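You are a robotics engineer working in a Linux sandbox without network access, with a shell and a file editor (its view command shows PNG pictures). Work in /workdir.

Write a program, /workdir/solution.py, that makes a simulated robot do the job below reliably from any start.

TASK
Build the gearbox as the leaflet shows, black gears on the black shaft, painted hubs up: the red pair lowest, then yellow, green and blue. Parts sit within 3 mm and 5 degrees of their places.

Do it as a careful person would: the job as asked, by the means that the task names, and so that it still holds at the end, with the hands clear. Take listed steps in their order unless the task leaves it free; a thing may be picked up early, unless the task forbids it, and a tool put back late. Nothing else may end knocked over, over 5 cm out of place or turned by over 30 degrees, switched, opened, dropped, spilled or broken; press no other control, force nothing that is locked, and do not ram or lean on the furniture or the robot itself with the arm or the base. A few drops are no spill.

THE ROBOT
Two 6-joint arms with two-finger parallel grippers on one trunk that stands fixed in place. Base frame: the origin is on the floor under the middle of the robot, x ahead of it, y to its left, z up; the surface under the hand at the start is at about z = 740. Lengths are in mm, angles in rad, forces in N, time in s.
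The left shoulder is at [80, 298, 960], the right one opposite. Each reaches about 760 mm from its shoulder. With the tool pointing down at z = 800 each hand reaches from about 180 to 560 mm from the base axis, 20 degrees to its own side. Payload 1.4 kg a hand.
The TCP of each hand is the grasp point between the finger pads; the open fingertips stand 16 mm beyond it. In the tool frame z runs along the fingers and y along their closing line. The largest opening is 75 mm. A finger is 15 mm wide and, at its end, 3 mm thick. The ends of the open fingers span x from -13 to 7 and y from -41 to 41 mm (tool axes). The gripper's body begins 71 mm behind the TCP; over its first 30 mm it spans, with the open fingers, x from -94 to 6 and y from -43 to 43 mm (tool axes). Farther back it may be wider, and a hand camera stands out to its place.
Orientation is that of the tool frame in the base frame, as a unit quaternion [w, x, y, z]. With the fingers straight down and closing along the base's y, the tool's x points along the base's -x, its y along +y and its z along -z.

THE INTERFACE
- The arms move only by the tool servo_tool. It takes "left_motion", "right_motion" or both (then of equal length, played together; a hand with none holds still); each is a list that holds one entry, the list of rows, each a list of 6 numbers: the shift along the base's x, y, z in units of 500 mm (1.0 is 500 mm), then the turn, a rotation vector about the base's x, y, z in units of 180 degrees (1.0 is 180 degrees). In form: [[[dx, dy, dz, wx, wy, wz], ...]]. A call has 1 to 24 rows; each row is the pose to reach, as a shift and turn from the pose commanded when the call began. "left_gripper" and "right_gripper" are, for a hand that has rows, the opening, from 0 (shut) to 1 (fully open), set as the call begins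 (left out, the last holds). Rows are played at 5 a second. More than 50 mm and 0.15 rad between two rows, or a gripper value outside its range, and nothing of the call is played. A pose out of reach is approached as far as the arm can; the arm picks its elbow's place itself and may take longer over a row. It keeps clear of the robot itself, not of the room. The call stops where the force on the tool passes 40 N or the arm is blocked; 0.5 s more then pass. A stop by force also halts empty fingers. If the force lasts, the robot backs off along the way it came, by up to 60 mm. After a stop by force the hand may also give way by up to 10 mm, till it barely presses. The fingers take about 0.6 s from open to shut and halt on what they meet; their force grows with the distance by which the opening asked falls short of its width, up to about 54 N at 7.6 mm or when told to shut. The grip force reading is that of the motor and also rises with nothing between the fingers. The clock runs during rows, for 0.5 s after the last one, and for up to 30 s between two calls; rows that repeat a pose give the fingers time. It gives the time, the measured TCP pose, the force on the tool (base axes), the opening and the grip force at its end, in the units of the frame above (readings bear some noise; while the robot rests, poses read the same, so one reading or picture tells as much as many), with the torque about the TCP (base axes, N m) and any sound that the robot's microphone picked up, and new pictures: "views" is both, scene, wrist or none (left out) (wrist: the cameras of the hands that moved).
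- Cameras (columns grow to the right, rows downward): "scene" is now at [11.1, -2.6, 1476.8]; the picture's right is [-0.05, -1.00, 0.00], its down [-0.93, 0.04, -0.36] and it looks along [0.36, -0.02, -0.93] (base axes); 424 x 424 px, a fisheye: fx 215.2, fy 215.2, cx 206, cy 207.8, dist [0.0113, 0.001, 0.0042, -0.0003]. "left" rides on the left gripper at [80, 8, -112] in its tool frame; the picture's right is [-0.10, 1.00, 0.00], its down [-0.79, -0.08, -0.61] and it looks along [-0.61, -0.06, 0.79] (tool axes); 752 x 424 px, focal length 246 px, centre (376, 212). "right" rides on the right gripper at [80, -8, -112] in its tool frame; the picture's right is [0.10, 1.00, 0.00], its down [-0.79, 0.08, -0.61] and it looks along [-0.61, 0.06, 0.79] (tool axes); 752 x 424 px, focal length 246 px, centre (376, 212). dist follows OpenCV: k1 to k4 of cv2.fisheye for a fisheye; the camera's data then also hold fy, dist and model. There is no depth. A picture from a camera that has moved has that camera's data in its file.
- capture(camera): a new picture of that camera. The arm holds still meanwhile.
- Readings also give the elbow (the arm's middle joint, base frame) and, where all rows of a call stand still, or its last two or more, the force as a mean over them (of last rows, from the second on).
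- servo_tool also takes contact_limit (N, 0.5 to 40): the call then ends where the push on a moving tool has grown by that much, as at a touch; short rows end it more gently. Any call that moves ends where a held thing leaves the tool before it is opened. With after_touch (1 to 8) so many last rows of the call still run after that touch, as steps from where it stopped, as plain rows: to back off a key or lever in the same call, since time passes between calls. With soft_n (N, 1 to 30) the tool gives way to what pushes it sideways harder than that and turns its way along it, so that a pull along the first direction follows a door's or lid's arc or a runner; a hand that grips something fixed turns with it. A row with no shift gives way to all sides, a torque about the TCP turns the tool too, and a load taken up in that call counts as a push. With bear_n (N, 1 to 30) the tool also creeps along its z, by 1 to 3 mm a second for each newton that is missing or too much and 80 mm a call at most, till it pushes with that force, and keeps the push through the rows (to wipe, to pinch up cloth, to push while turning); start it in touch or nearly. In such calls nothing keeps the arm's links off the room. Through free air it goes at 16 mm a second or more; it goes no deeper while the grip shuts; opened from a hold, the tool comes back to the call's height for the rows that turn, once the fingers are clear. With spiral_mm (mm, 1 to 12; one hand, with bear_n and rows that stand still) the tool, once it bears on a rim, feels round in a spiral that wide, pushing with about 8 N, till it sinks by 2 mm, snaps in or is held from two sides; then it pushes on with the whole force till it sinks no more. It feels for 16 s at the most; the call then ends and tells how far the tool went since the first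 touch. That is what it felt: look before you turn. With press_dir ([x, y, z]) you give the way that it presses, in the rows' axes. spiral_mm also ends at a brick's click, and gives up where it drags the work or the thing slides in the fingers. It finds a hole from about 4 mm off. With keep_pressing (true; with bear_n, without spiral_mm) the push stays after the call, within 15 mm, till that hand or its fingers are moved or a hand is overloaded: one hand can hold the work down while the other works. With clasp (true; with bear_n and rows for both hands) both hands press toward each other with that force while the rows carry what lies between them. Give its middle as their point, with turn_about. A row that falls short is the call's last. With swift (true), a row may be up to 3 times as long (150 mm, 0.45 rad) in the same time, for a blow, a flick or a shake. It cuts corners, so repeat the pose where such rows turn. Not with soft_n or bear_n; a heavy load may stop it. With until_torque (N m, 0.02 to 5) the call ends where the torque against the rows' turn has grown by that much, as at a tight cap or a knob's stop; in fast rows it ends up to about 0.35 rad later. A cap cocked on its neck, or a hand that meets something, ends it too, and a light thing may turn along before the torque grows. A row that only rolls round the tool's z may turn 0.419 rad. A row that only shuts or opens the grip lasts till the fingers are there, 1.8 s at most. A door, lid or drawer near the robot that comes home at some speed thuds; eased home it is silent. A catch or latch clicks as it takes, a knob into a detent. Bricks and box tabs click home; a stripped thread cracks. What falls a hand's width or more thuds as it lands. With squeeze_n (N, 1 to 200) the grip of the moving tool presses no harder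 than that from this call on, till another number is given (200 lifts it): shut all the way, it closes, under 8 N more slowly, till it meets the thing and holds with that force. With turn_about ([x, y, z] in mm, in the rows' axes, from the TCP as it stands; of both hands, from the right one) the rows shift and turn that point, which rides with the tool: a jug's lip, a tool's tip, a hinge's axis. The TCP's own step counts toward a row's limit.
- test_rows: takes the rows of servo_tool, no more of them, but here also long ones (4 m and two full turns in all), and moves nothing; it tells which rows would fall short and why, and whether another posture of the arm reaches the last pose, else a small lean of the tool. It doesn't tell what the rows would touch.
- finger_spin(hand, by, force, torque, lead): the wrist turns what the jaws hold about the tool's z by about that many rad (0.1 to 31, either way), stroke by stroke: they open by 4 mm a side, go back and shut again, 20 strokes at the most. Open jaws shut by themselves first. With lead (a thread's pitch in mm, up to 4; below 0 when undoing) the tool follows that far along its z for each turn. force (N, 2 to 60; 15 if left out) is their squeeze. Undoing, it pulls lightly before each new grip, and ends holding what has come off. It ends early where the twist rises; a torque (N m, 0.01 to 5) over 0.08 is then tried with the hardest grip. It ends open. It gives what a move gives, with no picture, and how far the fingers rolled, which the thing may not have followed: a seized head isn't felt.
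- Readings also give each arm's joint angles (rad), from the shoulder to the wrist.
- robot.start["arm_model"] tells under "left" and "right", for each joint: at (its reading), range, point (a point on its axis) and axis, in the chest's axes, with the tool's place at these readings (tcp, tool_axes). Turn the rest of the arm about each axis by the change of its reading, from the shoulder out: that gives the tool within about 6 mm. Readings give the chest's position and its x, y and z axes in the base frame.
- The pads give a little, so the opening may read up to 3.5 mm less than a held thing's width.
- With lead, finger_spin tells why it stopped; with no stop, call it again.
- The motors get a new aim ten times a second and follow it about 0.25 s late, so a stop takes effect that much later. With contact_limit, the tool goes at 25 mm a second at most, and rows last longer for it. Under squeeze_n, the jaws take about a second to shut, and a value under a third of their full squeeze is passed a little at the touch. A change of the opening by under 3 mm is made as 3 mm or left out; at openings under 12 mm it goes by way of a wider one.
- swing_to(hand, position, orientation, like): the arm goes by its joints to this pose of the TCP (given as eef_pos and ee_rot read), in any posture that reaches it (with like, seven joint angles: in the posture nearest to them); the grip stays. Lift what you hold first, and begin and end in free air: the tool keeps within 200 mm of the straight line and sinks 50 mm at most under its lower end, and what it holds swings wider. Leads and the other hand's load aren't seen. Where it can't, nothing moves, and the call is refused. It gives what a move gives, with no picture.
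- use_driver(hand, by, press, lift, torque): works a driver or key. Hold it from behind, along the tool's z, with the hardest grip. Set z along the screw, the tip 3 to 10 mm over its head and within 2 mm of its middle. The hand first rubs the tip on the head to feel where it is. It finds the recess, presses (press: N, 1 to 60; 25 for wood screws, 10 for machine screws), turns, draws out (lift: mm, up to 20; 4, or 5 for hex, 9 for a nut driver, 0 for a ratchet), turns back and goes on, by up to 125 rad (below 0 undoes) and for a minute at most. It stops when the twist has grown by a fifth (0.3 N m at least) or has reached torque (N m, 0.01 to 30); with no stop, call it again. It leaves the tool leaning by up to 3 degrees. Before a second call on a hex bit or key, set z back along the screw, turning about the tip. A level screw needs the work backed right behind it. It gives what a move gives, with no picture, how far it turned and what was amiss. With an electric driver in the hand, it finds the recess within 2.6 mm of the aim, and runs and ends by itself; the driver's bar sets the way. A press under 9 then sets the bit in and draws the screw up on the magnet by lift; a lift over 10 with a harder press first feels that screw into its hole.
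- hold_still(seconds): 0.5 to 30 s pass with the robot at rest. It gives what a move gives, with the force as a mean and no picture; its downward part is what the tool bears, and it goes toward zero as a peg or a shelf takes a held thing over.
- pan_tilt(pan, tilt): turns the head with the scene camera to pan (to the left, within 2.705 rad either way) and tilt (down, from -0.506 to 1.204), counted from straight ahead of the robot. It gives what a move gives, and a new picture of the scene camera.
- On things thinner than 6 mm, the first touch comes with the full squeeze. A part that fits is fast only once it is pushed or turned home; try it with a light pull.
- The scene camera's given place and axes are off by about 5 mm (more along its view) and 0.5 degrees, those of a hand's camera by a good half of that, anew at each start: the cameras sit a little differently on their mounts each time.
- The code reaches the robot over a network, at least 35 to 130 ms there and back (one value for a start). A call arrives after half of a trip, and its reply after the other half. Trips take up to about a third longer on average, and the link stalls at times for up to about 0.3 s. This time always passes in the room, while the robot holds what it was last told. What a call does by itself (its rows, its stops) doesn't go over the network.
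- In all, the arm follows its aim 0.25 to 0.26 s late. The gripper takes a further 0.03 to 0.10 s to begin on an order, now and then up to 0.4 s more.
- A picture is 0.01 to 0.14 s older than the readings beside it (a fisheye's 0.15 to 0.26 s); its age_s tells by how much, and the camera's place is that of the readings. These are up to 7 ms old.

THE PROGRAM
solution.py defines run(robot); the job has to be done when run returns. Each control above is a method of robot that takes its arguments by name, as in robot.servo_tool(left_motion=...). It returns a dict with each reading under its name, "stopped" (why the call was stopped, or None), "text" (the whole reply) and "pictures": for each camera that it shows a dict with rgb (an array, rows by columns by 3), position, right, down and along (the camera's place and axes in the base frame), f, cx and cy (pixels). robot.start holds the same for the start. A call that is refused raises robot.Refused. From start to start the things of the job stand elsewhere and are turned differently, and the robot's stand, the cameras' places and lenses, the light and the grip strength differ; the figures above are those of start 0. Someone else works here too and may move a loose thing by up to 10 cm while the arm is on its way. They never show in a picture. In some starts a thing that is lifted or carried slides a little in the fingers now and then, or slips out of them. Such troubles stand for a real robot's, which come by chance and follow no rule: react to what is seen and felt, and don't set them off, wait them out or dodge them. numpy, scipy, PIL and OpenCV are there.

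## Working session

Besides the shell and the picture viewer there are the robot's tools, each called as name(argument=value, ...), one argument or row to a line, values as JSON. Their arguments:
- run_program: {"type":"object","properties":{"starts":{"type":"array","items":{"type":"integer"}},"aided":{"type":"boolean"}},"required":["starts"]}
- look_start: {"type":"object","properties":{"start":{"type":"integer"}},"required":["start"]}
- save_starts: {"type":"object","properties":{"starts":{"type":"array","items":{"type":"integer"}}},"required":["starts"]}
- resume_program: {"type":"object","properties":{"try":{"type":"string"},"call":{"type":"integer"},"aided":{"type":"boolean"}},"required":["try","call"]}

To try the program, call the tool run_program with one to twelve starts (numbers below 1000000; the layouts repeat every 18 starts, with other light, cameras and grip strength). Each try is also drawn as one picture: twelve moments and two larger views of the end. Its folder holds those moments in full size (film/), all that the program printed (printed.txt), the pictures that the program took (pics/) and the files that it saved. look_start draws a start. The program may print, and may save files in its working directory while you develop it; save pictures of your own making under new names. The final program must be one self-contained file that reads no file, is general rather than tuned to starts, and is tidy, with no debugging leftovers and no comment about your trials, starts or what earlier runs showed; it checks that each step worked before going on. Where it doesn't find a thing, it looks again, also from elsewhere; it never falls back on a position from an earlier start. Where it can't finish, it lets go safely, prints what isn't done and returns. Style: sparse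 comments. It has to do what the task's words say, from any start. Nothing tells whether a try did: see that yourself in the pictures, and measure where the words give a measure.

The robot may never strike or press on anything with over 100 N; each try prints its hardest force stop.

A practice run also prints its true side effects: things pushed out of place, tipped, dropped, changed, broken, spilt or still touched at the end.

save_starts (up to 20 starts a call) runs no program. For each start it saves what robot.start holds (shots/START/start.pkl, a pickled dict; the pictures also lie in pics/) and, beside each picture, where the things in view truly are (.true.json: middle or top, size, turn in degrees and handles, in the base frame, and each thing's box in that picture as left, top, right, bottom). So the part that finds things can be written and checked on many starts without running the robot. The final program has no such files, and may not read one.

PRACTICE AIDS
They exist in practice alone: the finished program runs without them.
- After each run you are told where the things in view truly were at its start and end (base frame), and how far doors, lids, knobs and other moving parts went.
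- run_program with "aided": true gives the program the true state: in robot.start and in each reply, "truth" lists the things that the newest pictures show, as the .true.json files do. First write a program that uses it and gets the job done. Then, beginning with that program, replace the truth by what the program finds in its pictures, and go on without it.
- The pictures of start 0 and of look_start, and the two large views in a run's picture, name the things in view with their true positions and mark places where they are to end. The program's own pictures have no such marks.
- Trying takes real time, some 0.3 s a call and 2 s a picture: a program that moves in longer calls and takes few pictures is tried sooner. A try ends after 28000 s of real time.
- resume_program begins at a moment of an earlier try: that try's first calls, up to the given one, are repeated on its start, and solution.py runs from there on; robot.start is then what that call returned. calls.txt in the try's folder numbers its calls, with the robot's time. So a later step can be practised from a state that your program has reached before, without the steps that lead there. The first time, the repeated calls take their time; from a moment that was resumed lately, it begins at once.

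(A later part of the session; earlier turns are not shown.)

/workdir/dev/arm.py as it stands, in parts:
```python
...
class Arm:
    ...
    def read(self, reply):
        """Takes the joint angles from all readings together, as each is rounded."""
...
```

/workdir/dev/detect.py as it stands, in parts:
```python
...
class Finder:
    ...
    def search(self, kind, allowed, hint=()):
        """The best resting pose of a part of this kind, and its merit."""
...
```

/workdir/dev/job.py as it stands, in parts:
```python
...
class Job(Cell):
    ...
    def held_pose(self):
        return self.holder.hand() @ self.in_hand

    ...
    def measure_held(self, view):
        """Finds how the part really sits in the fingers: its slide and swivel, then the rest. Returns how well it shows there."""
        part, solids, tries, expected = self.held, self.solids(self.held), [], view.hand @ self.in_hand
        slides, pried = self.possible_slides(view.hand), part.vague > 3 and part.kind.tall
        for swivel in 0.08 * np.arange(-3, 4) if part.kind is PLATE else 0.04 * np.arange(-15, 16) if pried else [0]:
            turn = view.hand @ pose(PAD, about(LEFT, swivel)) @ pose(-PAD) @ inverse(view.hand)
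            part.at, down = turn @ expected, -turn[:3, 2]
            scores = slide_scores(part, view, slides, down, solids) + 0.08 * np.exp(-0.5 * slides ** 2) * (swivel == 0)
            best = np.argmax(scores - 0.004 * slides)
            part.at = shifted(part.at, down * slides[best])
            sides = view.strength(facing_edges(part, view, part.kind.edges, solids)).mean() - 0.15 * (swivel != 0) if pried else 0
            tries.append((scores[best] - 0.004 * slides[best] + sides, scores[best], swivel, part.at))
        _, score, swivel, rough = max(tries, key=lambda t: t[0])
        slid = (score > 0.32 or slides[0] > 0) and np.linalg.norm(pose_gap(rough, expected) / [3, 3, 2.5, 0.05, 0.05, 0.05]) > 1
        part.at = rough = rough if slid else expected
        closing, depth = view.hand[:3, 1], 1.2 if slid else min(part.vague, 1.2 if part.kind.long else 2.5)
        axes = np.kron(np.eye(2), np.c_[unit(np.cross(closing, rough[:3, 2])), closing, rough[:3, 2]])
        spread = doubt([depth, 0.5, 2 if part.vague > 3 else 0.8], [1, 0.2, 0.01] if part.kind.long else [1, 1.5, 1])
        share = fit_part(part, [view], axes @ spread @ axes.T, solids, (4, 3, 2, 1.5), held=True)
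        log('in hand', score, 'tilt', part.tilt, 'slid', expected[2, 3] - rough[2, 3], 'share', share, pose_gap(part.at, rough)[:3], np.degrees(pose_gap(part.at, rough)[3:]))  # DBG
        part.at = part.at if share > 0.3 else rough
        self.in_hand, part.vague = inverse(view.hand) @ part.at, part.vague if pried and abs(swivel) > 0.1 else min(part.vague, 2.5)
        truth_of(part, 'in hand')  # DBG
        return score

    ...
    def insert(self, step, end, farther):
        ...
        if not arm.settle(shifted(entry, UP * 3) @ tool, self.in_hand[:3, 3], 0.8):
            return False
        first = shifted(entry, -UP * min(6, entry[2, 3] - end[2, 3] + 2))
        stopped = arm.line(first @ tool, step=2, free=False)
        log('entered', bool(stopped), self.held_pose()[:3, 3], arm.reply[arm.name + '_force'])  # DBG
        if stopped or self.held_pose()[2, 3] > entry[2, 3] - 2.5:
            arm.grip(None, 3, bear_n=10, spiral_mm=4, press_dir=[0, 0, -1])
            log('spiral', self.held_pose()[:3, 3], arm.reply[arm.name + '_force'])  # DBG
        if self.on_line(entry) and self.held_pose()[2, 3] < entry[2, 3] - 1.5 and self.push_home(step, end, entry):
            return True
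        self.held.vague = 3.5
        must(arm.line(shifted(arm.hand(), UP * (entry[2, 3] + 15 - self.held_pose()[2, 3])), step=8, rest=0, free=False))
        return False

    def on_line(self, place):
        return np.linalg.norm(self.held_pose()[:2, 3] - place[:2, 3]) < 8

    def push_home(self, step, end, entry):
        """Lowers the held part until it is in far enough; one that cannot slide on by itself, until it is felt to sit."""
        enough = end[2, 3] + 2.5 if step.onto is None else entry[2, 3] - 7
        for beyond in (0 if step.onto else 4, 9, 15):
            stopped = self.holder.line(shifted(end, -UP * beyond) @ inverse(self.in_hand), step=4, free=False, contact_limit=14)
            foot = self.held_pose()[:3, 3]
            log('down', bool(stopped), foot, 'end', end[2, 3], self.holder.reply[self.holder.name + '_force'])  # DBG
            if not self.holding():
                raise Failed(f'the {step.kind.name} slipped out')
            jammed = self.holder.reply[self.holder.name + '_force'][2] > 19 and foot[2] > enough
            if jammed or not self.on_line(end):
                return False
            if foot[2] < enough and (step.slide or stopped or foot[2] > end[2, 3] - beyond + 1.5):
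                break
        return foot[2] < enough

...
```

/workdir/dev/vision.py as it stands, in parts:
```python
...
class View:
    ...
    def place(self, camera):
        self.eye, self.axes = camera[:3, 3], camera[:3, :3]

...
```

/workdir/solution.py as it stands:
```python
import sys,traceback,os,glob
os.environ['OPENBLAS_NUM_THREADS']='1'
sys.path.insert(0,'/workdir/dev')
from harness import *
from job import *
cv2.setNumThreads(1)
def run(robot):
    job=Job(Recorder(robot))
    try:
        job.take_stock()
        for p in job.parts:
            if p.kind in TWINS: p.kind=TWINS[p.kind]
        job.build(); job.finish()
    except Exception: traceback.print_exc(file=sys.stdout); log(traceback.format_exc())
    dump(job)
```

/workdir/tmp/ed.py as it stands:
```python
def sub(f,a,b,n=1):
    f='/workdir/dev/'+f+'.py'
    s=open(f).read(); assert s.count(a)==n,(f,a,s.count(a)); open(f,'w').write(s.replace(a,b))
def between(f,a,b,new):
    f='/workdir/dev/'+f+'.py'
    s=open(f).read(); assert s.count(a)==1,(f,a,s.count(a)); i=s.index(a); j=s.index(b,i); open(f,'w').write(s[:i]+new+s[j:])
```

```bash
cd /workdir; python3 tmp/build.py >/dev/null; awk '/===== silver gear with the green/{p=1} /===== black gear with the blue/{p=0} p' runs/038_start130505/dbg.txt | cut -c1-170 | head -70; grep -h "gripped\|=====" runs/038_*/dbg.txt | grep -A1 "blue hub" | cut -c1-110
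```

```text
[235] ===== silver gear with the green hub [ 125.06 -382.24 6.54] 0.01
[235] plan right cost 0.29 pick 0.11 pitch 35.00 width 47.00 own 0.02 via None
[239] sight 1.23 share 0.92 seen 1.60 [ 0.89 0.32 -0.02]
[240] sight 0.94 share 0.90 seen 1.35 [-0.22 -0.82 0.02]
[242] settle [-1.48 -0.52 -0.55]
[244] settle [-1.62 -0.23 -1.72]
[246] settle [-1.27 -0.36 0.48]
[247] gripped 46.20 47.00 [ 1.33 0.28 -1.56]
[247] truth at grip [-0.7 0.7 -1. ] [0]
[250] in hand 0.60 tilt 1.06 slid 0.00 share 0.71 [-0.99 -1.28 -0.54] [ 0.3 -0.01 -0.01]
[250] truth in hand [ 1.4 1.4 -1.6] [1]
[250] shaft top [ 0.04 -21.17]
[251] settle [ 2.01 1.2 -0.45]
[253] settle [-0.05 0.62 -0.17]
[254] entered False [ 5.91 -19.16 107.6 ] [-0.1, -0.8, 7.3]
[255] spiral [ 6.33 -19.79 104.38] [0.3, 0.7, 8.9]
[256] down False [ 17.17 -12.27 72.6 ] end 61.00 [0.7, 0.5, 7.9]
[260] in hand 0.29 tilt 0.40 slid 0.00 share 0.00 [0. 0. 0.] [0. 0. 0.]
[260] truth in hand [2. 2. 0.4] [39]
[260] shaft top [ 0.75 -21.54]
[261] settle [-1.26 -0.2 -2.93]
[263] settle [-0.86 -0.12 -0.81]
[265] settle [-1.72 -0.4 -1.67]
[267] settle [-0.94 -1.4 -1.5 ]
[268] entered False [ 0.64 -22.96 101.36] [-1.8, -0.9, 0.4]
[269] STOPPED stopped in row 7 (right hand): the force on the tool changed by as much as was asked; the commanded pose now lies on the row's line, as far along as the too
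[269] down True [ 10.95 -11.9 100.59] end 61.00 [-2.6, -1.4, 5.2]
[273] in hand 0.29 tilt 0.41 slid 0.00 share 0.00 [0. 0. 0.] [0. 0. 0.]
[273] truth in hand [2. 1.1 0.2] [40]
[273] shaft top [ 0.84 -21.35]
[274] settle [-1.28 -1.25 -1.36]
[276] settle [-1.41 -0.35 0.22]
[278] settle [-0.04 -0.78 -1.06]
[279] entered False [ 0.23 -24.31 103.45] [-0.4, -0.2, 0.1]
[280] STOPPED stopped in row 8 (right hand): the force on the tool changed by as much as was asked; the commanded pose now lies on the row's line, as far along as the too
[280] down True [ 10.12 -17.01 99.05] end 61.00 [-2.5, -1.4, 2.4]
[284] in hand 0.31 tilt 0.31 slid 0.00 share 0.00 [0. 0. 0.] [0. 0. 0.]
[284] truth in hand [ 1.8 1.7 -0. ] [41]
[284] shaft top [ -0.23 -21.15]
[285] settle [ 0.28 0.21 -0.96]
[286] entered False [ 1.74 -20.05 101.78] [-2.1, -0.8, -1.4]
[287] STOPPED stopped in row 7 (right hand): the force on the tool changed by as much as was asked; the commanded pose now lies on the row's line, as far along as the too
[287] down True [ 7.61 -13.68 99.35] end 61.00 [-2.3, -2.5, 2.8]
[291] in hand 0.30 tilt 0.05 slid 0.00 share 0.00 [0. 0. 0.] [0. 0. 0.]
[291] truth in hand [1.6 1.6 0.4] [41]
[291] shaft top [ 0.26 -21.3 ]
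[292] settle [-2.42 -2.35 -0.52]
[294] settle [-1.82 -1.16 -2.19]
[296] settle [-1.57 -0.8 -2.37]
[298] settle [-1.88 -1.52 -1.06]
[299] entered False [ -1.48 -24.67 103.79] [1.0, 1.1, 0.2]
[300] STOPPED stopped in row 8 (right hand): the force on the tool changed by as much as was asked; the commanded pose now lies on the row's line, as far along as the too
[300] down True [ 10.64 -16.8 99.59] end 61.00 [-2.1, -1.6, 3.9]
[304] in hand 0.31 tilt 0.30 slid 0.00 share 0.00 [0. 0. 0.] [0. 0. 0.]
[304] truth in hand [ 1.6 2. -0.4] [42]
[304] shaft top [ 0.56 -21.23]
[305] settle [-0.36 -0.08 -1.65]
[307] settle [-0.21 -0.7 1.28]
[309] settle [0.05 0.62 0.77]
[310] entered False [ 0.43 -21.55 103.54] [-0.2, -0.3, 0.3]
[311] STOPPED stopped in row 7 (right hand): the force on the tool changed by as much as was asked; the commanded pose now lies on the row's line, as far along as the too
[311] down True [ 9.13 -13.89 99.88] end 61.00 [-1.5, -2.0, 4.4]
[312] FAILED the silver gear with the green hub did not go in
[312] checkpoint 707.30
[317] in hand 0.28 tilt 10.10 slid 0.00 share 0.00 [0. 0. 0.] [0. 0. 0.]
[317] truth in hand [2. 1.4 0.4] [52]
[319] STOPPED stopped in row 6 (right hand): the force on the tool changed by as much as was asked; the commanded pose now lies on the row's line, as far along as the too
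[319] set down [-135.22 46.03 12.83] [-132.8 47.2 4.08]
[321] ===== silver gear with the green hub [-132. 48. 6.5] 0.00
[326] believed -0.57 0.12 [-132. 48. 6.5] 0.00
[227] ===== black gear with the blue hub [-189.37 -278.35 2.5 ] 30.24
[236] gripped 41.30 40.00 [ 0.88 -0.02 -0.12]
[237] ===== black gear with the blue hub [-188.02 201.93 2.46] 33.89
[247] gripped 38.50 40.00 [-0.3 -0.17 0.12]
[255] ===== black gear with the blue hub [-120. 156. 6.5] 0.00
[261] gripped 38.80 40.00 [-0.03 0.58 -0.41]
[271] ===== silver gear with the blue hub [-188.47 -277.81 2.45] 30.51
[285] gripped 41.60 43.00 [-0.99 -0.27 -1.64]
[293] ===== silver gear with the blue hub [-132. -54. 6.5] 0.00
[300] gripped 41.60 43.00 [-0. 0.99 -0.11]
--
[343] ===== black gear with the blue hub [-186. -33.2 3.88] 36.33
[355] gripped 41.80 40.00 [-0.24 0.7 -1.44]
[356] ===== black gear with the blue hub [-176.17 140.13 6.29] 0.04
[366] gripped 38.50 40.00 [ 0.01 -0.74 -0.75]
[381] ===== silver gear with the blue hub [-186.63 -33.08 2.71] 34.73
[394] gripped 41.80 43.00 [-1.6 0.31 -1.55]
[402] ===== silver gear with the blue hub [-132. 48. 6.5] 0.00
[409] gripped 41.80 43.00 [-0.67 0.64 1.85]
```

```bash
cd /workdir; cat > tmp/ih2.py <<'E'
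import glob,re,collections,numpy as np
W=collections.defaultdict(list); E=collections.defaultdict(list)
for f in sorted(glob.glob('/workdir/runs/02[5-9]_*/dbg.txt')+glob.glob('/workdir/runs/03*/dbg.txt')):
    kind='?'; L=open(f).read().split('\n')
    for i,l in enumerate(L):
        m=re.search(r'===== (.*?) \[',l)
        if m: kind=m.group(1); kind=kind.split(' with')[0]
        m=re.search(r'\] in hand (\S+) tilt (\S+) slid (\S+) share (\S+)',l)
        if m:
            t=re.search(r'truth in hand \[(.*?)\] \[(\d+)',L[i+1]); s,tl,sl,sh=map(float,m.groups())
            W[kind].append((s,sh,abs(int(t.group(2))-tl) if t else -1))
            if sh<.3 or s<.33: print(f.split('/')[-2][:14],l[:6],kind,s,sh,'tilt',tl,t and t.group(2))
for k,w in W.items():
    w=np.array(w); print(k,len(w),np.percentile(w[:,0],[0,2,10,50]).round(2),np.percentile(w[:,1],[0,2,10,50]).round(2))
E
python3 tmp/ih2.py
```

```text
025_start27 [120]  black gear 0.6 0.0 tilt 10.4 11
025_start27 [303]  thrust washer 0.21 0.25 tilt 0.53 0
025_start39 [330]  thrust washer 0.32 0.43 tilt 0.7 1
025_start40 [121]  black gear 0.31 0.0 tilt 0.24 0
025_start40 [181]  black gear 0.57 0.18 tilt 0.95 1
025_start40 [261]  black gear 0.59 0.24 tilt 0.01 0
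025_start43 [280]  thrust washer 0.21 0.34 tilt 0.82 1
025_start46 [224]  black gear 0.36 0.08 tilt 1.2 1
025_start46 [262]  thrust washer 0.25 0.34 tilt 0.44 2
025_start46 [278]  thrust washer 0.32 0.37 tilt 1.38 1
025_start47 [308]  silver gear 0.49 0.22 tilt 0.25 0
025_start47 [347]  thrust washer 0.14 0.4 tilt 0.32 1
025_start52 [248]  silver gear 0.55 0.26 tilt 0.39 0
025_start52 [289]  thrust washer 0.27 0.45 tilt 0.96 1
028_start64 [242]  black gear 0.3 0.08 tilt 1.02 1
028_start64 [283]  thrust washer 0.32 0.28 tilt 0.69 0
028_start66 [92] i black gear 0.56 0.17 tilt 0.24 0
028_start67 [104]  black gear 0.44 0.0 tilt 0.08 0
028_start67 [204]  black gear 0.42 0.15 tilt 0.28 6
028_start67 [336]  thrust washer 0.29 0.43 tilt 2.04 2
028_start70 [292]  thrust washer 0.15 0.12 tilt 1.4 1
028_start70 [294]  thrust washer 0.15 0.16 tilt 0.99 0
028_start70 [296]  thrust washer 0.15 0.11 tilt 0.16 1
028_start70 [297]  thrust washer 0.18 0.11 tilt 0.11 1
028_start71 [299]  thrust washer 0.25 0.45 tilt 0.7 1
028_start82 [229]  black gear 0.41 0.21 tilt 1.22 1
028_start82 [272]  thrust washer 0.26 0.18 tilt 0.67 1
028_start82 [290]  thrust washer 0.27 0.43 tilt 0.43 1
028_start84 [106]  black gear 0.52 0.1 tilt 0.7 0
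028_start84 [268]  black gear 0.48 0.25 tilt 0.54 0
028_start85 [108]  black gear 0.43 0.11 tilt 0.23 1
029_start101 [289]  silver gear 0.47 0.29 tilt 0.44 0
029_start67 [72] i black shaft 0.18 0.46 tilt 3.49 8
029_start67 [85] i black shaft 0.22 0.46 tilt 1.2 22
029_start67 [179]  black shaft 0.17 0.35 tilt 1.9 176
029_start91 [131]  black gear 0.36 0.0 tilt 0.07 0
029_start94 [119]  black gear 0.48 0.1 tilt 0.2 0
029_start99 [157]  black gear 0.43 0.0 tilt 10.19 10
034_start29 [148]  thrust washer 0.25 0.36 tilt 0.57 59
038_start13050 [260]  silver gear 0.29 0.0 tilt 0.4 39
038_start13050 [273]  silver gear 0.29 0.0 tilt 0.41 40
038_start13050 [284]  silver gear 0.31 0.0 tilt 0.31 41
038_start13050 [291]  silver gear 0.3 0.0 tilt 0.05 41
038_start13050 [304]  silver gear 0.31 0.0 tilt 0.3 42
038_start13050 [317]  silver gear 0.28 0.0 tilt 10.1 52
ball bearing 104 [0.48 0.53 0.65 0.78] [0.34 0.5  0.63 0.74]
black shaft 52 [0.17 0.18 0.36 0.55] [0.33 0.35 0.4  0.47]
silver shaft 53 [0.37 0.39 0.69 0.88] [0.44 0.46 0.52 0.64]
black gear 130 [0.3  0.36 0.52 0.74] [0.   0.   0.21 0.76]
silver gear 145 [0.28 0.3  0.53 0.63] [0.   0.   0.38 0.62]
thrust washer 77 [0.14 0.15 0.25 0.49] [0.11 0.12 0.34 0.47]
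shift drum 34 [0.35 0.42 0.65 0.81] [0.32 0.39 0.53 0.64]
dowel pin 68 [0.56 0.61 0.69 0.82] [0.32 0.34 0.43 0.54]
end plate 34 [0.38 0.45 0.58 0.78] [0.57 0.58 0.75 0.84]
```

```bash
cd /workdir; cat > tmp/en.py <<'E'
import glob,re,collections,numpy as np
W=collections.defaultdict(list)
def vec(s): return np.array(list(map(float,s.split())))
for f in sorted(glob.glob('/workdir/runs/02[5-9]_*/dbg.txt')+glob.glob('/workdir/runs/03*/dbg.txt')):
    kind='?'; cur=None; top=None
    for l in open(f):
        m=re.search(r'===== (.*?) \[',l)
        if m: kind=m.group(1).split(' with')[0]; top=None
        m=re.search(r'shaft top \[(.*?)\]',l)
        if m and cur is None: top=vec(m.group(1))
        if cur is not None and ('] in hand' in l or 'FAILED' in l or '] placed' in l):
            W[kind,'placed' in l].append(cur); cur=None
        m=re.search(r'(entered \w+|spiral) \[(.*?)\]',l)
        if m:
            p=vec(m.group(2)); t=top if top is not None else np.array([49.8,0]) if 'drum' in kind else np.zeros(2) if 'plate' in kind else np.array([0,np.sign(p[1])*(74 if 'dowel' in kind else 21)])
            cur=np.linalg.norm(p[:2]-t)
for k,w in sorted(W.items()): print(k,len(w),np.sort(w)[-7:].round(1) if k[1] else np.sort(w).round(1),np.median(w).round(1))
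E
python3 tmp/en.py
```

```text
('ball bearing', False) 1 [3.] 3.0
('ball bearing', True) 92 [2.7 2.8 3.2 3.3 3.7 3.8 4.1] 1.0
('black gear', False) 2 [2.5 2.7] 2.6
('black gear', True) 113 [1.7 1.7 2.  2.2 2.5 2.5 3.5] 0.9
('black shaft', False) 3 [1.4 2.3 7.8] 2.3
('black shaft', True) 46 [1.5 1.7 2.  2.8 3.4 3.9 6.8] 0.7
('dowel pin', False) 2 [15.7 32.9] 24.3
('dowel pin', True) 66 [1.7 1.7 1.7 1.8 1.8 1.8 3.6] 1.0
('end plate', False) 1 [5.1] 5.1
('end plate', True) 26 [1.3 1.4 1.5 1.7 1.8 2.  3.2] 1.0
('shift drum', True) 31 [1.2 1.2 1.3 1.4 1.4 1.9 7.8] 0.7
('silver gear', False) 6 [0.3 1.4 2.3 3.  3.8 6.4] 2.6
('silver gear', True) 118 [1.9 1.9 2.2 2.3 2.3 2.5 3.5] 0.9
('silver shaft', False) 5 [ 1.7  1.8  3.6  5.  16.9] 3.6
('silver shaft', True) 42 [1.1 1.2 1.3 1.3 1.5 2.3 5.1] 0.7
('thrust washer', True) 73 [1.8 2.  2.3 2.4 2.8 3.1 3.1] 0.7
```

```bash
cd /workdir/tmp; cat > e11.py <<'E'
from ed import *
sub('job',"""        if self.on_line(entry) and self.held_pose()[2, 3] < entry[2, 3] - 1.5 and self.push_home(step, end, entry):
""","""        entered = self.off_line(entry) < (5 if step.onto else 8) and self.held_pose()[2, 3] < entry[2, 3] - 1.5
        if entered and self.push_home(step, end, entry):
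""")
sub('job',"""    def on_line(self, place):
        return np.linalg.norm(self.held_pose()[:2, 3] - place[:2, 3]) < 8
""","""    def off_line(self, place):
        return np.linalg.norm(self.held_pose()[:2, 3] - place[:2, 3])
""")
sub('job',"if jammed or not self.on_line(end):","if jammed or self.off_line(end) > 8:")
sub('job',"        part.at = part.at if share > 0.3 else rough\n","        part.at = part.at if share > 0.3 else rough\n        score -= 0.08 * (part.vague > 3 and share < 0.1)\n")
E
python3 e11.py; cd ..; grep -n "on_line" dev/*.py; sed -n '/def measure_held/,/return score/p' dev/job.py | tail -9 | cut -c1-160; python3 tmp/build.py
```

```text
        axes = np.kron(np.eye(2), np.c_[unit(np.cross(closing, rough[:3, 2])), closing, rough[:3, 2]])
        spread = doubt([depth, 0.5, 2 if part.vague > 3 else 0.8], [1, 0.2, 0.01] if part.kind.long else [1, 1.5, 1])
        share = fit_part(part, [view], axes @ spread @ axes.T, solids, (4, 3, 2, 1.5), held=True)
        log('in hand', score, 'tilt', part.tilt, 'slid', expected[2, 3] - rough[2, 3], 'share', share, pose_gap(part.at, rough)[:3], np.degrees(pose_gap(part.at
        part.at = part.at if share > 0.3 else rough
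        score -= 0.08 * (part.vague > 3 and share < 0.1)
        self.in_hand, part.vague = inverse(view.hand) @ part.at, part.vague if pried and abs(swivel) > 0.1 else min(part.vague, 2.5)
        truth_of(part, 'in hand')  # DBG
        return score
unused local __init__ free
unused local __init__ free
unused local explain free
unused local explain free
1826 lines; longest 150
```

run_program(
  starts=[2021,14567,61005,88888,150003,222221,314159,423456,555551,606060,718281,987654],
  aided=false,
)

```text
start 2021: the program ran to its end; ended at 1064 s after 472 calls; force stops 0; side effects: none; picture: runs/039_start2021/film.png
truly, at the start (base frame, mm): ball bearing middle [463.0, 134.0, 759.0], turned 35.0 degrees; main shaft middle [624.0, 110.0, 804.0], turned -90.0 degrees; thrust washer middle [624.0, 185.0, 763.0], turned -90.0 degrees; dowel pin middle [390.0, 232.0, 765.0], turned -126.0 degrees; ball bearing middle [516.0, -388.0, 759.0], turned 55.0 degrees; output shaft middle [624.0, -190.0, 801.0], turned -90.0 degrees; thrust washer middle [624.0, -265.0, 763.0], turned -90.0 degrees; dowel pin middle [641.0, -55.0, 765.0], turned 174.0 degrees; smallest black gear middle [584.0, 140.0, 760.0], turned -179.0 degrees; largest silver gear middle [342.0, -196.0, 760.0], turned 18.0 degrees; small black gear middle [331.0, 22.0, 755.0], turned -35.0 degrees; large silver gear middle [370.0, -357.0, 760.0], turned -147.0 degrees; large black gear middle [534.0, 128.0, 760.0], turned -102.0 degrees; small silver gear middle [644.0, -422.0, 760.0], turned -93.0 degrees; largest black gear middle [343.0, 100.0, 760.0], turned -42.0 degrees; smallest silver gear middle [334.0, -73.0, 758.0], turned 153.0 degrees
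truly, at the end (base frame, mm): ball bearing middle [519.0, -19.0, 783.0], turned -152.0 degrees; main shaft middle [520.0, -19.0, 818.0], turned -84.0 degrees; dowel pin middle [520.0, 34.0, 846.0], turned -146.0 degrees; output shaft middle [520.0, -61.0, 815.0], turned -71.0 degrees; dowel pin middle [520.0, -114.0, 846.0], turned 130.0 degrees; smallest black gear middle [520.0, -19.0, 795.0], turned 140.0 degrees; largest silver gear middle [520.0, -61.0, 795.0], turned 68.0 degrees; small black gear middle [520.0, -19.0, 808.0], turned -131.0 degrees; large silver gear middle [520.0, -61.0, 808.0], turned -56.0 degrees; large black gear middle [520.0, -19.0, 821.0], turned -129.0 degrees; small silver gear middle [520.0, -61.0, 821.0], turned -26.0 degrees; largest black gear middle [519.0, -19.0, 834.0], turned -41.0 degrees; smallest silver gear middle [520.0, -61.0, 834.0], turned -127.0 degrees; shift drum middle [570.0, -40.0, 814.0], turned -34.0 degrees; end plate middle [541.0, -39.0, 851.0], turned -90.0 degrees
Setback: the fingers missed the black shaft
Setback: the black gear with the red hub has moved
Setback: the silver gear with the blue hub has moved
The gearbox is built.

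start 14567: the program ran to its end; ended at 927 s after 408 calls; force stops 0; side effects: none; picture: runs/039_start14567/film.png
truly, at the start (base frame, mm): ball bearing middle [463.0, 134.0, 759.0], turned 35.0 degrees; main shaft middle [624.0, 110.0, 804.0], turned -90.0 degrees; thrust washer middle [624.0, 185.0, 763.0], turned -90.0 degrees; dowel pin middle [390.0, 232.0, 765.0], turned -126.0 degrees; ball bearing middle [516.0, -388.0, 759.0], turned 55.0 degrees; output shaft middle [624.0, -190.0, 801.0], turned -90.0 degrees; thrust washer middle [624.0, -265.0, 763.0], turned -90.0 degrees; dowel pin middle [641.0, -55.0, 765.0], turned 174.0 degrees; smallest black gear middle [584.0, 140.0, 760.0], turned -179.0 degrees; largest silver gear middle [342.0, -196.0, 760.0], turned 18.0 degrees; small black gear middle [331.0, 22.0, 755.0], turned -35.0 degrees; large silver gear middle [370.0, -357.0, 760.0], turned -147.0 degrees; large black gear middle [534.0, 128.0, 760.0], turned -102.0 degrees; small silver gear middle [644.0, -422.0, 760.0], turned -93.0 degrees; largest black gear middle [343.0, 100.0, 760.0], turned -42.0 degrees; smallest silver gear middle [334.0, -73.0, 758.0], turned 153.0 degrees
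truly, at the end (base frame, mm): ball bearing middle [519.0, -19.0, 783.0], turned -154.0 degrees; main shaft middle [520.0, -19.0, 818.0], turned -100.0 degrees; dowel pin middle [520.0, 34.0, 846.0], turned -149.0 degrees; output shaft middle [520.0, -61.0, 815.0], turned -68.0 degrees; dowel pin middle [520.0, -114.0, 847.0], turned 143.0 degrees; smallest black gear middle [519.0, -19.0, 795.0], turned 134.0 degrees; largest silver gear middle [520.0, -61.0, 795.0], turned 67.0 degrees; small black gear middle [520.0, -19.0, 808.0], turned -146.0 degrees; large silver gear middle [520.0, -60.0, 808.0], turned -62.0 degrees; large black gear middle [520.0, -18.0, 821.0], turned -130.0 degrees; small silver gear middle [520.0, -60.0, 821.0], turned -26.0 degrees; largest black gear middle [520.0, -18.0, 834.0], turned -51.0 degrees; smallest silver gear middle [520.0, -60.0, 834.0], turned -132.0 degrees; shift drum middle [569.0, -40.0, 814.0], turned -35.0 degrees; end plate middle [541.0, -40.0, 851.0], turned -90.0 degrees
Setback: the black gear with the red hub has moved
Setback: the silver gear with the blue hub has moved
The gearbox is built.

start 61005: the program ran to its end; ended at 23 s after 15 calls; force stops 0; side effects: none; picture: runs/039_start61005/film.png
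truly, at the start (base frame, mm): ball bearing middle [515.0, 299.0, 759.0], turned -179.0 degrees; main shaft middle [624.0, 210.0, 804.0], turned -90.0 degrees; thrust washer middle [624.0, 285.0, 763.0], turned -90.0 degrees; dowel pin middle [529.0, 250.0, 765.0], turned -44.0 degrees; ball bearing middle [505.0, -291.0, 759.0], turned 168.0 degrees; output shaft middle [624.0, -90.0, 801.0], turned -90.0 degrees; thrust washer middle [624.0, -165.0, 763.0], turned -90.0 degrees; smallest black gear middle [306.0, 303.0, 746.0], turned 93.0 degrees; largest silver gear middle [391.0, -40.0, 760.0], turned 51.0 degrees; small black gear middle [582.0, 229.0, 760.0], turned 73.0 degrees; large silver gear middle [517.0, -144.0, 760.0], turned 173.0 degrees; large black gear middle [347.0, 125.0, 760.0], turned -72.0 degrees; small silver gear middle [326.0, -148.0, 755.0], turned 171.0 degrees; largest black gear middle [406.0, 140.0, 760.0], turned 91.0 degrees; smallest silver gear middle [628.0, -229.0, 760.0], turned 2.0 degrees; shift drum middle [391.0, -228.0, 799.0], turned -23.0 degrees
truly, at the end (base frame, mm): ball bearing middle [515.0, 299.0, 759.0], turned -179.0 degrees; main shaft middle [624.0, 210.0, 804.0], turned -90.0 degrees; dowel pin middle [529.0, 250.0, 765.0], turned -44.0 degrees; ball bearing middle [505.0, -291.0, 759.0], turned 168.0 degrees; output shaft middle [624.0, -90.0, 801.0], turned -90.0 degrees; thrust washer middle [624.0, -165.0, 763.0], turned -90.0 degrees; dowel pin middle [673.0, -222.0, 751.0], turned 6.0 degrees; smallest black gear middle [306.0, 303.0, 746.0], turned 93.0 degrees; largest silver gear middle [391.0, -40.0, 760.0], turned 51.0 degrees; small black gear middle [582.0, 229.0, 760.0], turned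 73.0 degrees; large silver gear middle [517.0, -144.0, 760.0], turned 173.0 degrees; large black gear middle [347.0, 125.0, 760.0], turned -72.0 degrees; small silver gear middle [326.0, -148.0, 755.0], turned 171.0 degrees; largest black gear middle [406.0, 140.0, 760.0], turned 91.0 degrees; smallest silver gear middle [628.0, -229.0, 760.0], turned 2.0 degrees; shift drum middle [391.0, -228.0, 799.0], turned -23.0 degrees
Setback: the board is not in sight
Setback: the board is not in sight
Setback: the board is not in sight
Not fitted (the board is not in sight): ball bearing, ball bearing, black shaft, silver shaft, black gear with the red hub, silver gear with the red hub, black gear with the yellow hub, silver gear with the yellow hub, black gear with the green hub, silver gear with the green hub, black gear with the blue hub, silver gear with the blue hub, thrust washer, thrust washer, shift drum, dowel pin, dowel pin, end plate

start 88888: the program ran to its end; ended at 981 s after 452 calls; force stops 0; side effects: none; picture: runs/039_start88888/film.png
truly, at the start (base frame, mm): ball bearing middle [520.0, 231.0, 759.0], turned -176.0 degrees; main shaft middle [674.0, 160.0, 804.0], turned -90.0 degrees; thrust washer middle [674.0, 235.0, 763.0], turned -90.0 degrees; dowel pin middle [407.0, 211.0, 765.0], turned -169.0 degrees; ball bearing middle [382.0, -4.0, 755.0], turned -179.0 degrees; output shaft middle [674.0, -140.0, 801.0], turned -90.0 degrees; thrust washer middle [674.0, -215.0, 763.0], turned -90.0 degrees; dowel pin middle [454.0, 19.0, 765.0], turned 35.0 degrees; smallest black gear middle [437.0, 278.0, 760.0], turned 83.0 degrees; largest silver gear middle [524.0, -339.0, 760.0], turned -42.0 degrees; small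 black gear middle [709.0, 372.0, 760.0], turned 76.0 degrees; large silver gear middle [384.0, -242.0, 759.0], turned -26.0 degrees; large black gear middle [544.0, 167.0, 760.0], turned 47.0 degrees; small silver gear middle [624.0, -296.0, 760.0], turned 60.0 degrees; largest black gear middle [410.0, 96.0, 760.0], turned -117.0 degrees; smallest silver gear middle [734.0, -351.0, 754.0], turned 105.0 degrees
truly, at the end (base frame, mm): main shaft middle [569.0, 31.0, 818.0], turned -109.0 degrees; dowel pin middle [569.0, 84.0, 846.0], turned -173.0 degrees; output shaft middle [569.0, -11.0, 815.0], turned -79.0 degrees; dowel pin middle [570.0, -64.0, 846.0], turned 24.0 degrees; largest silver gear middle [569.0, -11.0, 795.0], turned 25.0 degrees; small black gear middle [569.0, 31.0, 808.0], turned 70.0 degrees; large silver gear middle [569.0, -10.0, 808.0], turned 38.0 degrees; large black gear middle [569.0, 31.0, 821.0], turned 10.0 degrees; small silver gear middle [569.0, -10.0, 821.0], turned 107.0 degrees; largest black gear middle [569.0, 31.0, 834.0], turned -122.0 degrees; smallest silver gear middle [569.0, -11.0, 834.0], turned 156.0 degrees; shift drum middle [620.0, 10.0, 814.0], turned 64.0 degrees; end plate middle [591.0, 10.0, 851.0], turned -90.0 degrees
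Setback: the black gear with the green hub has moved
The gearbox is built.

start 150003: the program ran to its end; ended at 1093 s after 487 calls; force stops 0; side effects: none; picture: runs/039_start150003/film.png
truly, at the start (base frame, mm): ball bearing middle [415.0, 136.0, 759.0], turned 14.0 degrees; main shaft middle [624.0, 110.0, 804.0], turned -90.0 degrees; thrust washer middle [624.0, 185.0, 763.0], turned -90.0 degrees; dowel pin middle [475.0, 139.0, 765.0], turned -99.0 degrees; ball bearing middle [395.0, -376.0, 759.0], turned -1.0 degrees; output shaft middle [624.0, -190.0, 801.0], turned -90.0 degrees; thrust washer middle [624.0, -265.0, 763.0], turned -90.0 degrees; dowel pin middle [400.0, -72.0, 765.0], turned -159.0 degrees; smallest black gear middle [302.0, 192.0, 746.0], turned 88.0 degrees; largest silver gear middle [580.0, -434.0, 760.0], turned -148.0 degrees; small black gear middle [347.0, 28.0, 760.0], turned -15.0 degrees; large silver gear middle [402.0, -208.0, 760.0], turned 168.0 degrees; large black gear middle [601.0, 293.0, 760.0], turned -18.0 degrees; small silver gear middle [564.0, -230.0, 760.0], turned -138.0 degrees; largest black gear middle [572.0, 217.0, 760.0], turned 20.0 degrees; smallest silver gear middle [659.0, -77.0, 760.0], turned -7.0 degrees
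truly, at the end (base frame, mm): ball bearing middle [519.0, -19.0, 783.0], turned -126.0 degrees; main shaft middle [520.0, -19.0, 818.0], turned -101.0 degrees; dowel pin middle [519.0, 34.0, 846.0], turned -108.0 degrees; output shaft middle [519.0, -61.0, 815.0], turned -71.0 degrees; dowel pin middle [520.0, -114.0, 846.0], turned -166.0 degrees; smallest black gear middle [519.0, -19.0, 795.0], turned -82.0 degrees; largest silver gear middle [519.0, -61.0, 795.0], turned -74.0 degrees; small black gear middle [519.0, -19.0, 808.0], turned -34.0 degrees; large silver gear middle [519.0, -61.0, 808.0], turned -137.0 degrees; large black gear middle [520.0, -20.0, 821.0], turned -60.0 degrees; small silver gear middle [519.0, -61.0, 821.0], turned -87.0 degrees; largest black gear middle [520.0, -19.0, 834.0], turned -9.0 degrees; smallest silver gear middle [519.0, -61.0, 834.0], turned 6.0 degrees; shift drum middle [569.0, -40.0, 814.0], turned -78.0 degrees; end plate middle [541.0, -41.0, 851.0], turned -90.0 degrees
Setback: stopped in row 6 (left hand): the held thing left the tool
Setback: stopped in row 5 (right hand): the held thing left the tool
The gearbox is built.

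start 222221: the program ran to its end; ended at 939 s after 403 calls; force stops 0; side effects: none; picture: runs/039_start222221/film.png
truly, at the start (base frame, mm): ball bearing middle [551.0, 193.0, 759.0], turned -103.0 degrees; main shaft middle [624.0, 110.0, 804.0], turned -90.0 degrees; dowel pin middle [558.0, 148.0, 765.0], turned 84.0 degrees; ball bearing middle [334.0, -241.0, 756.0], turned 60.0 degrees; output shaft middle [624.0, -190.0, 801.0], turned -90.0 degrees; dowel pin middle [582.0, -435.0, 765.0], turned 156.0 degrees; smallest black gear middle [371.0, 173.0, 760.0], turned -164.0 degrees; largest silver gear middle [331.0, -326.0, 758.0], turned -127.0 degrees; small black gear middle [470.0, 241.0, 760.0], turned -94.0 degrees; large silver gear middle [331.0, -146.0, 757.0], turned -27.0 degrees; large black gear middle [605.0, 361.0, 760.0], turned 100.0 degrees; small silver gear middle [637.0, -429.0, 760.0], turned -172.0 degrees; largest black gear middle [459.0, 183.0, 760.0], turned -120.0 degrees; smallest silver gear middle [473.0, -384.0, 760.0], turned 83.0 degrees; shift drum middle [541.0, -392.0, 799.0], turned 25.0 degrees; end plate middle [459.0, 311.0, 770.0], turned 0.0 degrees
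truly, at the end (base frame, mm): ball bearing middle [519.0, -19.0, 783.0], turned -138.0 degrees; main shaft middle [519.0, -18.0, 818.0], turned -111.0 degrees; dowel pin middle [519.0, 34.0, 846.0], turned 73.0 degrees; output shaft middle [519.0, -60.0, 815.0], turned -71.0 degrees; dowel pin middle [519.0, -114.0, 846.0], turned -167.0 degrees; smallest black gear middle [519.0, -19.0, 795.0], turned 139.0 degrees; largest silver gear middle [519.0, -61.0, 795.0], turned -70.0 degrees; small black gear middle [519.0, -19.0, 808.0], turned -94.0 degrees; large silver gear middle [519.0, -60.0, 808.0], turned 11.0 degrees; large black gear middle [519.0, -18.0, 821.0], turned 41.0 degrees; small silver gear middle [519.0, -60.0, 821.0], turned -124.0 degrees; largest black gear middle [519.0, -18.0, 834.0], turned -138.0 degrees; smallest silver gear middle [519.0, -60.0, 834.0], turned 140.0 degrees; shift drum middle [569.0, -40.0, 814.0], turned 83.0 degrees; end plate middle [540.0, -40.0, 851.0], turned -90.0 degrees
The gearbox is built.

start 314159: the program ran to its end; ended at 912 s after 410 calls; force stops 0; side effects: none; picture: runs/039_start314159/film.png
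truly, at the start (base frame, mm): ball bearing middle [463.0, 134.0, 759.0], turned 35.0 degrees; main shaft middle [624.0, 110.0, 804.0], turned -90.0 degrees; dowel pin middle [390.0, 232.0, 765.0], turned -126.0 degrees; ball bearing middle [516.0, -388.0, 759.0], turned 55.0 degrees; output shaft middle [624.0, -190.0, 801.0], turned -90.0 degrees; thrust washer middle [624.0, -265.0, 763.0], turned -90.0 degrees; dowel pin middle [641.0, -55.0, 765.0], turned 174.0 degrees; smallest black gear middle [584.0, 140.0, 760.0], turned -179.0 degrees; largest silver gear middle [342.0, -196.0, 760.0], turned 18.0 degrees; small black gear middle [331.0, 22.0, 755.0], turned -35.0 degrees; large silver gear middle [370.0, -357.0, 760.0], turned -147.0 degrees; large black gear middle [534.0, 128.0, 760.0], turned -102.0 degrees; small silver gear middle [644.0, -422.0, 760.0], turned -93.0 degrees; largest black gear middle [343.0, 100.0, 760.0], turned -42.0 degrees; smallest silver gear middle [334.0, -73.0, 758.0], turned 153.0 degrees; shift drum middle [526.0, -262.0, 799.0], turned -74.0 degrees
truly, at the end (base frame, mm): ball bearing middle [520.0, -19.0, 783.0], turned -152.0 degrees; main shaft middle [520.0, -19.0, 818.0], turned -100.0 degrees; dowel pin middle [519.0, 34.0, 846.0], turned -148.0 degrees; output shaft middle [519.0, -61.0, 815.0], turned -72.0 degrees; dowel pin middle [519.0, -115.0, 846.0], turned 142.0 degrees; smallest black gear middle [520.0, -19.0, 795.0], turned 140.0 degrees; largest silver gear middle [519.0, -61.0, 795.0], turned 66.0 degrees; small black gear middle [520.0, -19.0, 808.0], turned -137.0 degrees; large silver gear middle [519.0, -61.0, 808.0], turned -72.0 degrees; large black gear middle [520.0, -19.0, 821.0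], turned -130.0 degrees; small silver gear middle [519.0, -61.0, 821.0], turned -27.0 degrees; largest black gear middle [520.0, -19.0, 834.0], turned -54.0 degrees; smallest silver gear middle [519.0, -61.0, 834.0], turned -162.0 degrees; shift drum middle [569.0, -40.0, 814.0], turned -30.0 degrees; end plate middle [541.0, -40.0, 851.0], turned -90.0 degrees
The gearbox is built.

start 423456: the program ran to its end; ended at 1014 s after 452 calls; force stops 0; side effects: none; picture: runs/039_start423456/film.png
truly, at the start (base frame, mm): ball bearing middle [540.0, 303.0, 759.0], turned -39.0 degrees; main shaft middle [624.0, 210.0, 804.0], turned -90.0 degrees; thrust washer middle [624.0, 285.0, 763.0], turned -90.0 degrees; dowel pin middle [420.0, 187.0, 765.0], turned -110.0 degrees; ball bearing middle [482.0, -284.0, 759.0], turned 64.0 degrees; output shaft middle [624.0, -90.0, 801.0], turned -90.0 degrees; thrust washer middle [624.0, -165.0, 763.0], turned -90.0 degrees; smallest black gear middle [589.0, 458.0, 760.0], turned -124.0 degrees; largest silver gear middle [412.0, -110.0, 760.0], turned -25.0 degrees; small black gear middle [343.0, 185.0, 760.0], turned -110.0 degrees; large silver gear middle [384.0, 19.0, 760.0], turned 68.0 degrees; large black gear middle [553.0, 216.0, 760.0], turned -5.0 degrees; small silver gear middle [594.0, -330.0, 760.0], turned -69.0 degrees; largest black gear middle [332.0, 261.0, 757.0], turned -115.0 degrees; smallest silver gear middle [330.0, -218.0, 756.0], turned -151.0 degrees; shift drum middle [489.0, -107.0, 799.0], turned -171.0 degrees
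truly, at the end (base frame, mm): main shaft middle [519.0, 81.0, 818.0], turned -99.0 degrees; dowel pin middle [519.0, 134.0, 846.0], turned -113.0 degrees; output shaft middle [519.0, 39.0, 815.0], turned -71.0 degrees; dowel pin middle [519.0, -14.0, 846.0], turned -157.0 degrees; smallest black gear middle [519.0, 81.0, 795.0], turned 138.0 degrees; largest silver gear middle [519.0, 39.0, 795.0], turned 3.0 degrees; small black gear middle [519.0, 81.0, 808.0], turned -157.0 degrees; large silver gear middle [519.0, 39.0, 808.0], turned 82.0 degrees; large black gear middle [519.0, 81.0, 821.0], turned -57.0 degrees; small silver gear middle [519.0, 39.0, 821.0], turned -14.0 degrees; largest black gear middle [519.0, 81.0, 834.0], turned -135.0 degrees; smallest silver gear middle [520.0, 39.0, 834.0], turned -134.0 degrees; shift drum middle [569.0, 60.0, 814.0], turned -141.0 degrees; end plate middle [540.0, 60.0, 851.0], turned -90.0 degrees
Setback: the ball bearing has moved
The gearbox is built.

start 555551: the program ran to its end; ended at 829 s after 381 calls; force stops 0; side effects: none; picture: runs/039_start555551/film.png
truly, at the start (base frame, mm): ball bearing middle [355.0, 322.0, 759.0], turned 3.0 degrees; main shaft middle [624.0, 210.0, 804.0], turned -90.0 degrees; thrust washer middle [624.0, 285.0, 763.0], turned -90.0 degrees; dowel pin middle [392.0, 149.0, 765.0], turned 117.0 degrees; ball bearing middle [502.0, -314.0, 759.0], turned -160.0 degrees; output shaft middle [624.0, -90.0, 801.0], turned -90.0 degrees; dowel pin middle [464.0, -181.0, 765.0], turned -98.0 degrees; smallest black gear middle [535.0, 196.0, 760.0], turned 84.0 degrees; largest silver gear middle [452.0, -239.0, 760.0], turned 171.0 degrees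; small black gear middle [659.0, 381.0, 760.0], turned 173.0 degrees; large silver gear middle [350.0, 79.0, 760.0], turned 14.0 degrees; large black gear middle [459.0, 330.0, 760.0], turned 40.0 degrees; small silver gear middle [579.0, -306.0, 760.0], turned 82.0 degrees; largest black gear middle [342.0, 181.0, 760.0], turned 103.0 degrees; smallest silver gear middle [356.0, -75.0, 760.0], turned 143.0 degrees; shift drum middle [648.0, -294.0, 799.0], turned -14.0 degrees
truly, at the end (base frame, mm): ball bearing middle [519.0, 81.0, 783.0], turned -136.0 degrees; main shaft middle [519.0, 81.0, 818.0], turned -99.0 degrees; dowel pin middle [520.0, 134.0, 846.0], turned 117.0 degrees; output shaft middle [519.0, 39.0, 815.0], turned -66.0 degrees; dowel pin middle [519.0, -14.0, 846.0], turned -89.0 degrees; smallest black gear middle [519.0, 81.0, 795.0], turned 75.0 degrees; largest silver gear middle [519.0, 39.0, 795.0], turned -129.0 degrees; small black gear middle [519.0, 81.0, 808.0], turned 85.0 degrees; large silver gear middle [519.0, 39.0, 808.0], turned 26.0 degrees; large black gear middle [519.0, 81.0, 821.0], turned -27.0 degrees; small silver gear middle [519.0, 39.0, 821.0], turned 131.0 degrees; largest black gear middle [519.0, 81.0, 834.0], turned 80.0 degrees; smallest silver gear middle [519.0, 39.0, 834.0], turned 142.0 degrees; shift drum middle [569.0, 60.0, 814.0], turned 26.0 degrees; end plate middle [540.0, 60.0, 851.0], turned -90.0 degrees
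The gearbox is built.

start 606060: the program ran to its end; ended at 834 s after 385 calls; force stops 0; side effects: none; picture: runs/039_start606060/film.png
truly, at the start (base frame, mm): ball bearing middle [348.0, 295.0, 759.0], turned 147.0 degrees; main shaft middle [624.0, 210.0, 804.0], turned -90.0 degrees; thrust washer middle [624.0, 285.0, 763.0], turned -90.0 degrees; dowel pin middle [506.0, 290.0, 765.0], turned 117.0 degrees; ball bearing middle [348.0, -16.0, 759.0], turned -30.0 degrees; output shaft middle [624.0, -90.0, 801.0], turned -90.0 degrees; thrust washer middle [624.0, -165.0, 763.0], turned -90.0 degrees; dowel pin middle [656.0, -164.0, 765.0], turned -122.0 degrees; smallest black gear middle [457.0, 327.0, 760.0], turned -16.0 degrees; largest silver gear middle [457.0, -227.0, 760.0], turned 23.0 degrees; small black gear middle [589.0, 381.0, 760.0], turned 66.0 degrees; large silver gear middle [570.0, -304.0, 760.0], turned 147.0 degrees; large black gear middle [353.0, 234.0, 760.0], turned -56.0 degrees; small silver gear middle [554.0, -109.0, 760.0], turned -110.0 degrees; largest black gear middle [377.0, 127.0, 760.0], turned -127.0 degrees; smallest silver gear middle [400.0, -94.0, 760.0], turned -107.0 degrees
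truly, at the end (base frame, mm): ball bearing middle [519.0, 81.0, 783.0], turned 18.0 degrees; main shaft middle [519.0, 81.0, 818.0], turned -110.0 degrees; dowel pin middle [519.0, 134.0, 846.0], turned 99.0 degrees; output shaft middle [519.0, 38.0, 815.0], turned -80.0 degrees; dowel pin middle [519.0, -14.0, 846.0], turned -106.0 degrees; smallest black gear middle [519.0, 81.0, 795.0], turned -96.0 degrees; largest silver gear middle [519.0, 38.0, 795.0], turned 27.0 degrees; small black gear middle [519.0, 80.0, 808.0], turned -8.0 degrees; large silver gear middle [519.0, 39.0, 808.0], turned -141.0 degrees; large black gear middle [518.0, 81.0, 821.0], turned -103.0 degrees; small silver gear middle [519.0, 38.0, 821.0], turned -76.0 degrees; largest black gear middle [518.0, 81.0, 834.0], turned -149.0 degrees; smallest silver gear middle [519.0, 38.0, 834.0], turned -116.0 degrees; shift drum middle [569.0, 60.0, 814.0], turned -46.0 degrees; end plate middle [540.0, 59.0, 851.0], turned -90.0 degrees
Setback: stopped in row 10 (left hand): the held thing left the tool
The gearbox is built.

start 718281: the program ran to its end; ended at 965 s after 426 calls; force stops 0; side effects: none; picture: runs/039_start718281/film.png
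truly, at the start (base frame, mm): ball bearing middle [415.0, 136.0, 759.0], turned 14.0 degrees; main shaft middle [624.0, 110.0, 804.0], turned -90.0 degrees; thrust washer middle [624.0, 185.0, 763.0], turned -90.0 degrees; dowel pin middle [475.0, 139.0, 765.0], turned -99.0 degrees; ball bearing middle [395.0, -376.0, 759.0], turned -1.0 degrees; output shaft middle [624.0, -190.0, 801.0], turned -90.0 degrees; thrust washer middle [624.0, -265.0, 763.0], turned -90.0 degrees; dowel pin middle [400.0, -72.0, 765.0], turned -159.0 degrees; smallest black gear middle [302.0, 192.0, 746.0], turned 88.0 degrees; largest silver gear middle [580.0, -434.0, 760.0], turned -148.0 degrees; small black gear middle [347.0, 28.0, 760.0], turned -15.0 degrees; large silver gear middle [402.0, -208.0, 760.0], turned 168.0 degrees; large black gear middle [601.0, 293.0, 760.0], turned -18.0 degrees; small silver gear middle [564.0, -230.0, 760.0], turned -138.0 degrees; largest black gear middle [572.0, 217.0, 760.0], turned 20.0 degrees; smallest silver gear middle [659.0, -77.0, 760.0], turned -7.0 degrees
truly, at the end (base frame, mm): ball bearing middle [519.0, -19.0, 783.0], turned -15.0 degrees; main shaft middle [519.0, -19.0, 818.0], turned -100.0 degrees; dowel pin middle [519.0, 34.0, 846.0], turned -108.0 degrees; output shaft middle [519.0, -61.0, 815.0], turned -78.0 degrees; dowel pin middle [519.0, -114.0, 846.0], turned -169.0 degrees; smallest black gear middle [520.0, -19.0, 795.0], turned -63.0 degrees; largest silver gear middle [519.0, -61.0, 795.0], turned -76.0 degrees; small black gear middle [520.0, -19.0, 808.0], turned -34.0 degrees; large silver gear middle [519.0, -61.0, 808.0], turned -144.0 degrees; large black gear middle [520.0, -18.0, 821.0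], turned -72.0 degrees; small silver gear middle [519.0, -61.0, 821.0], turned -92.0 degrees; largest black gear middle [520.0, -18.0, 834.0], turned -13.0 degrees; smallest silver gear middle [519.0, -61.0, 834.0], turned 0.0 degrees; shift drum middle [569.0, -40.0, 814.0], turned 123.0 degrees; end plate middle [541.0, -40.0, 851.0], turned -90.0 degrees
Setback: the black gear with the red hub has moved
The gearbox is built.

start 987654: the program ran to its end; ended at 885 s after 407 calls; force stops 0; side effects: none; picture: runs/039_start987654/film.png
truly, at the start (base frame, mm): ball bearing middle [358.0, 46.0, 759.0], turned 48.0 degrees; main shaft middle [624.0, 60.0, 804.0], turned -90.0 degrees; dowel pin middle [433.0, 170.0, 765.0], turned -71.0 degrees; ball bearing middle [519.0, -343.0, 759.0], turned -150.0 degrees; output shaft middle [624.0, -240.0, 801.0], turned -90.0 degrees; thrust washer middle [624.0, -315.0, 763.0], turned -90.0 degrees; dowel pin middle [643.0, -360.0, 765.0], turned -86.0 degrees; smallest black gear middle [639.0, 269.0, 760.0], turned 118.0 degrees; largest silver gear middle [328.0, -270.0, 757.0], turned 65.0 degrees; small black gear middle [424.0, 130.0, 760.0], turned 58.0 degrees; large silver gear middle [454.0, -439.0, 760.0], turned 23.0 degrees; large black gear middle [403.0, -21.0, 760.0], turned -125.0 degrees; small silver gear middle [334.0, -372.0, 758.0], turned -79.0 degrees; largest black gear middle [543.0, 94.0, 760.0], turned -124.0 degrees; smallest silver gear middle [350.0, -89.0, 760.0], turned -112.0 degrees; shift drum middle [539.0, -451.0, 799.0], turned 8.0 degrees
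truly, at the end (base frame, mm): ball bearing middle [519.0, -69.0, 783.0], turned -83.0 degrees; main shaft middle [519.0, -69.0, 818.0], turned -109.0 degrees; thrust washer middle [519.0, -69.0, 842.0], turned -110.0 degrees; output shaft middle [519.0, -111.0, 815.0], turned -70.0 degrees; thrust washer middle [519.0, -110.0, 842.0], turned -70.0 degrees; dowel pin middle [519.0, -164.0, 846.0], turned -67.0 degrees; smallest black gear middle [519.0, -69.0, 795.0], turned 119.0 degrees; largest silver gear middle [519.0, -110.0, 795.0], turned 138.0 degrees; small black gear middle [519.0, -68.0, 808.0], turned 94.0 degrees; large silver gear middle [519.0, -110.0, 808.0], turned 113.0 degrees; large black gear middle [519.0, -69.0, 821.0], turned -108.0 degrees; small silver gear middle [519.0, -110.0, 821.0], turned -2.0 degrees; largest black gear middle [519.0, -69.0, 834.0], turned -147.0 degrees; smallest silver gear middle [519.0, -111.0, 834.0], turned -98.0 degrees; shift drum middle [569.0, -90.0, 814.0], turned 40.0 degrees; end plate middle [540.0, -90.0, 851.0], turned -90.0 degrees
The gearbox is built.
```

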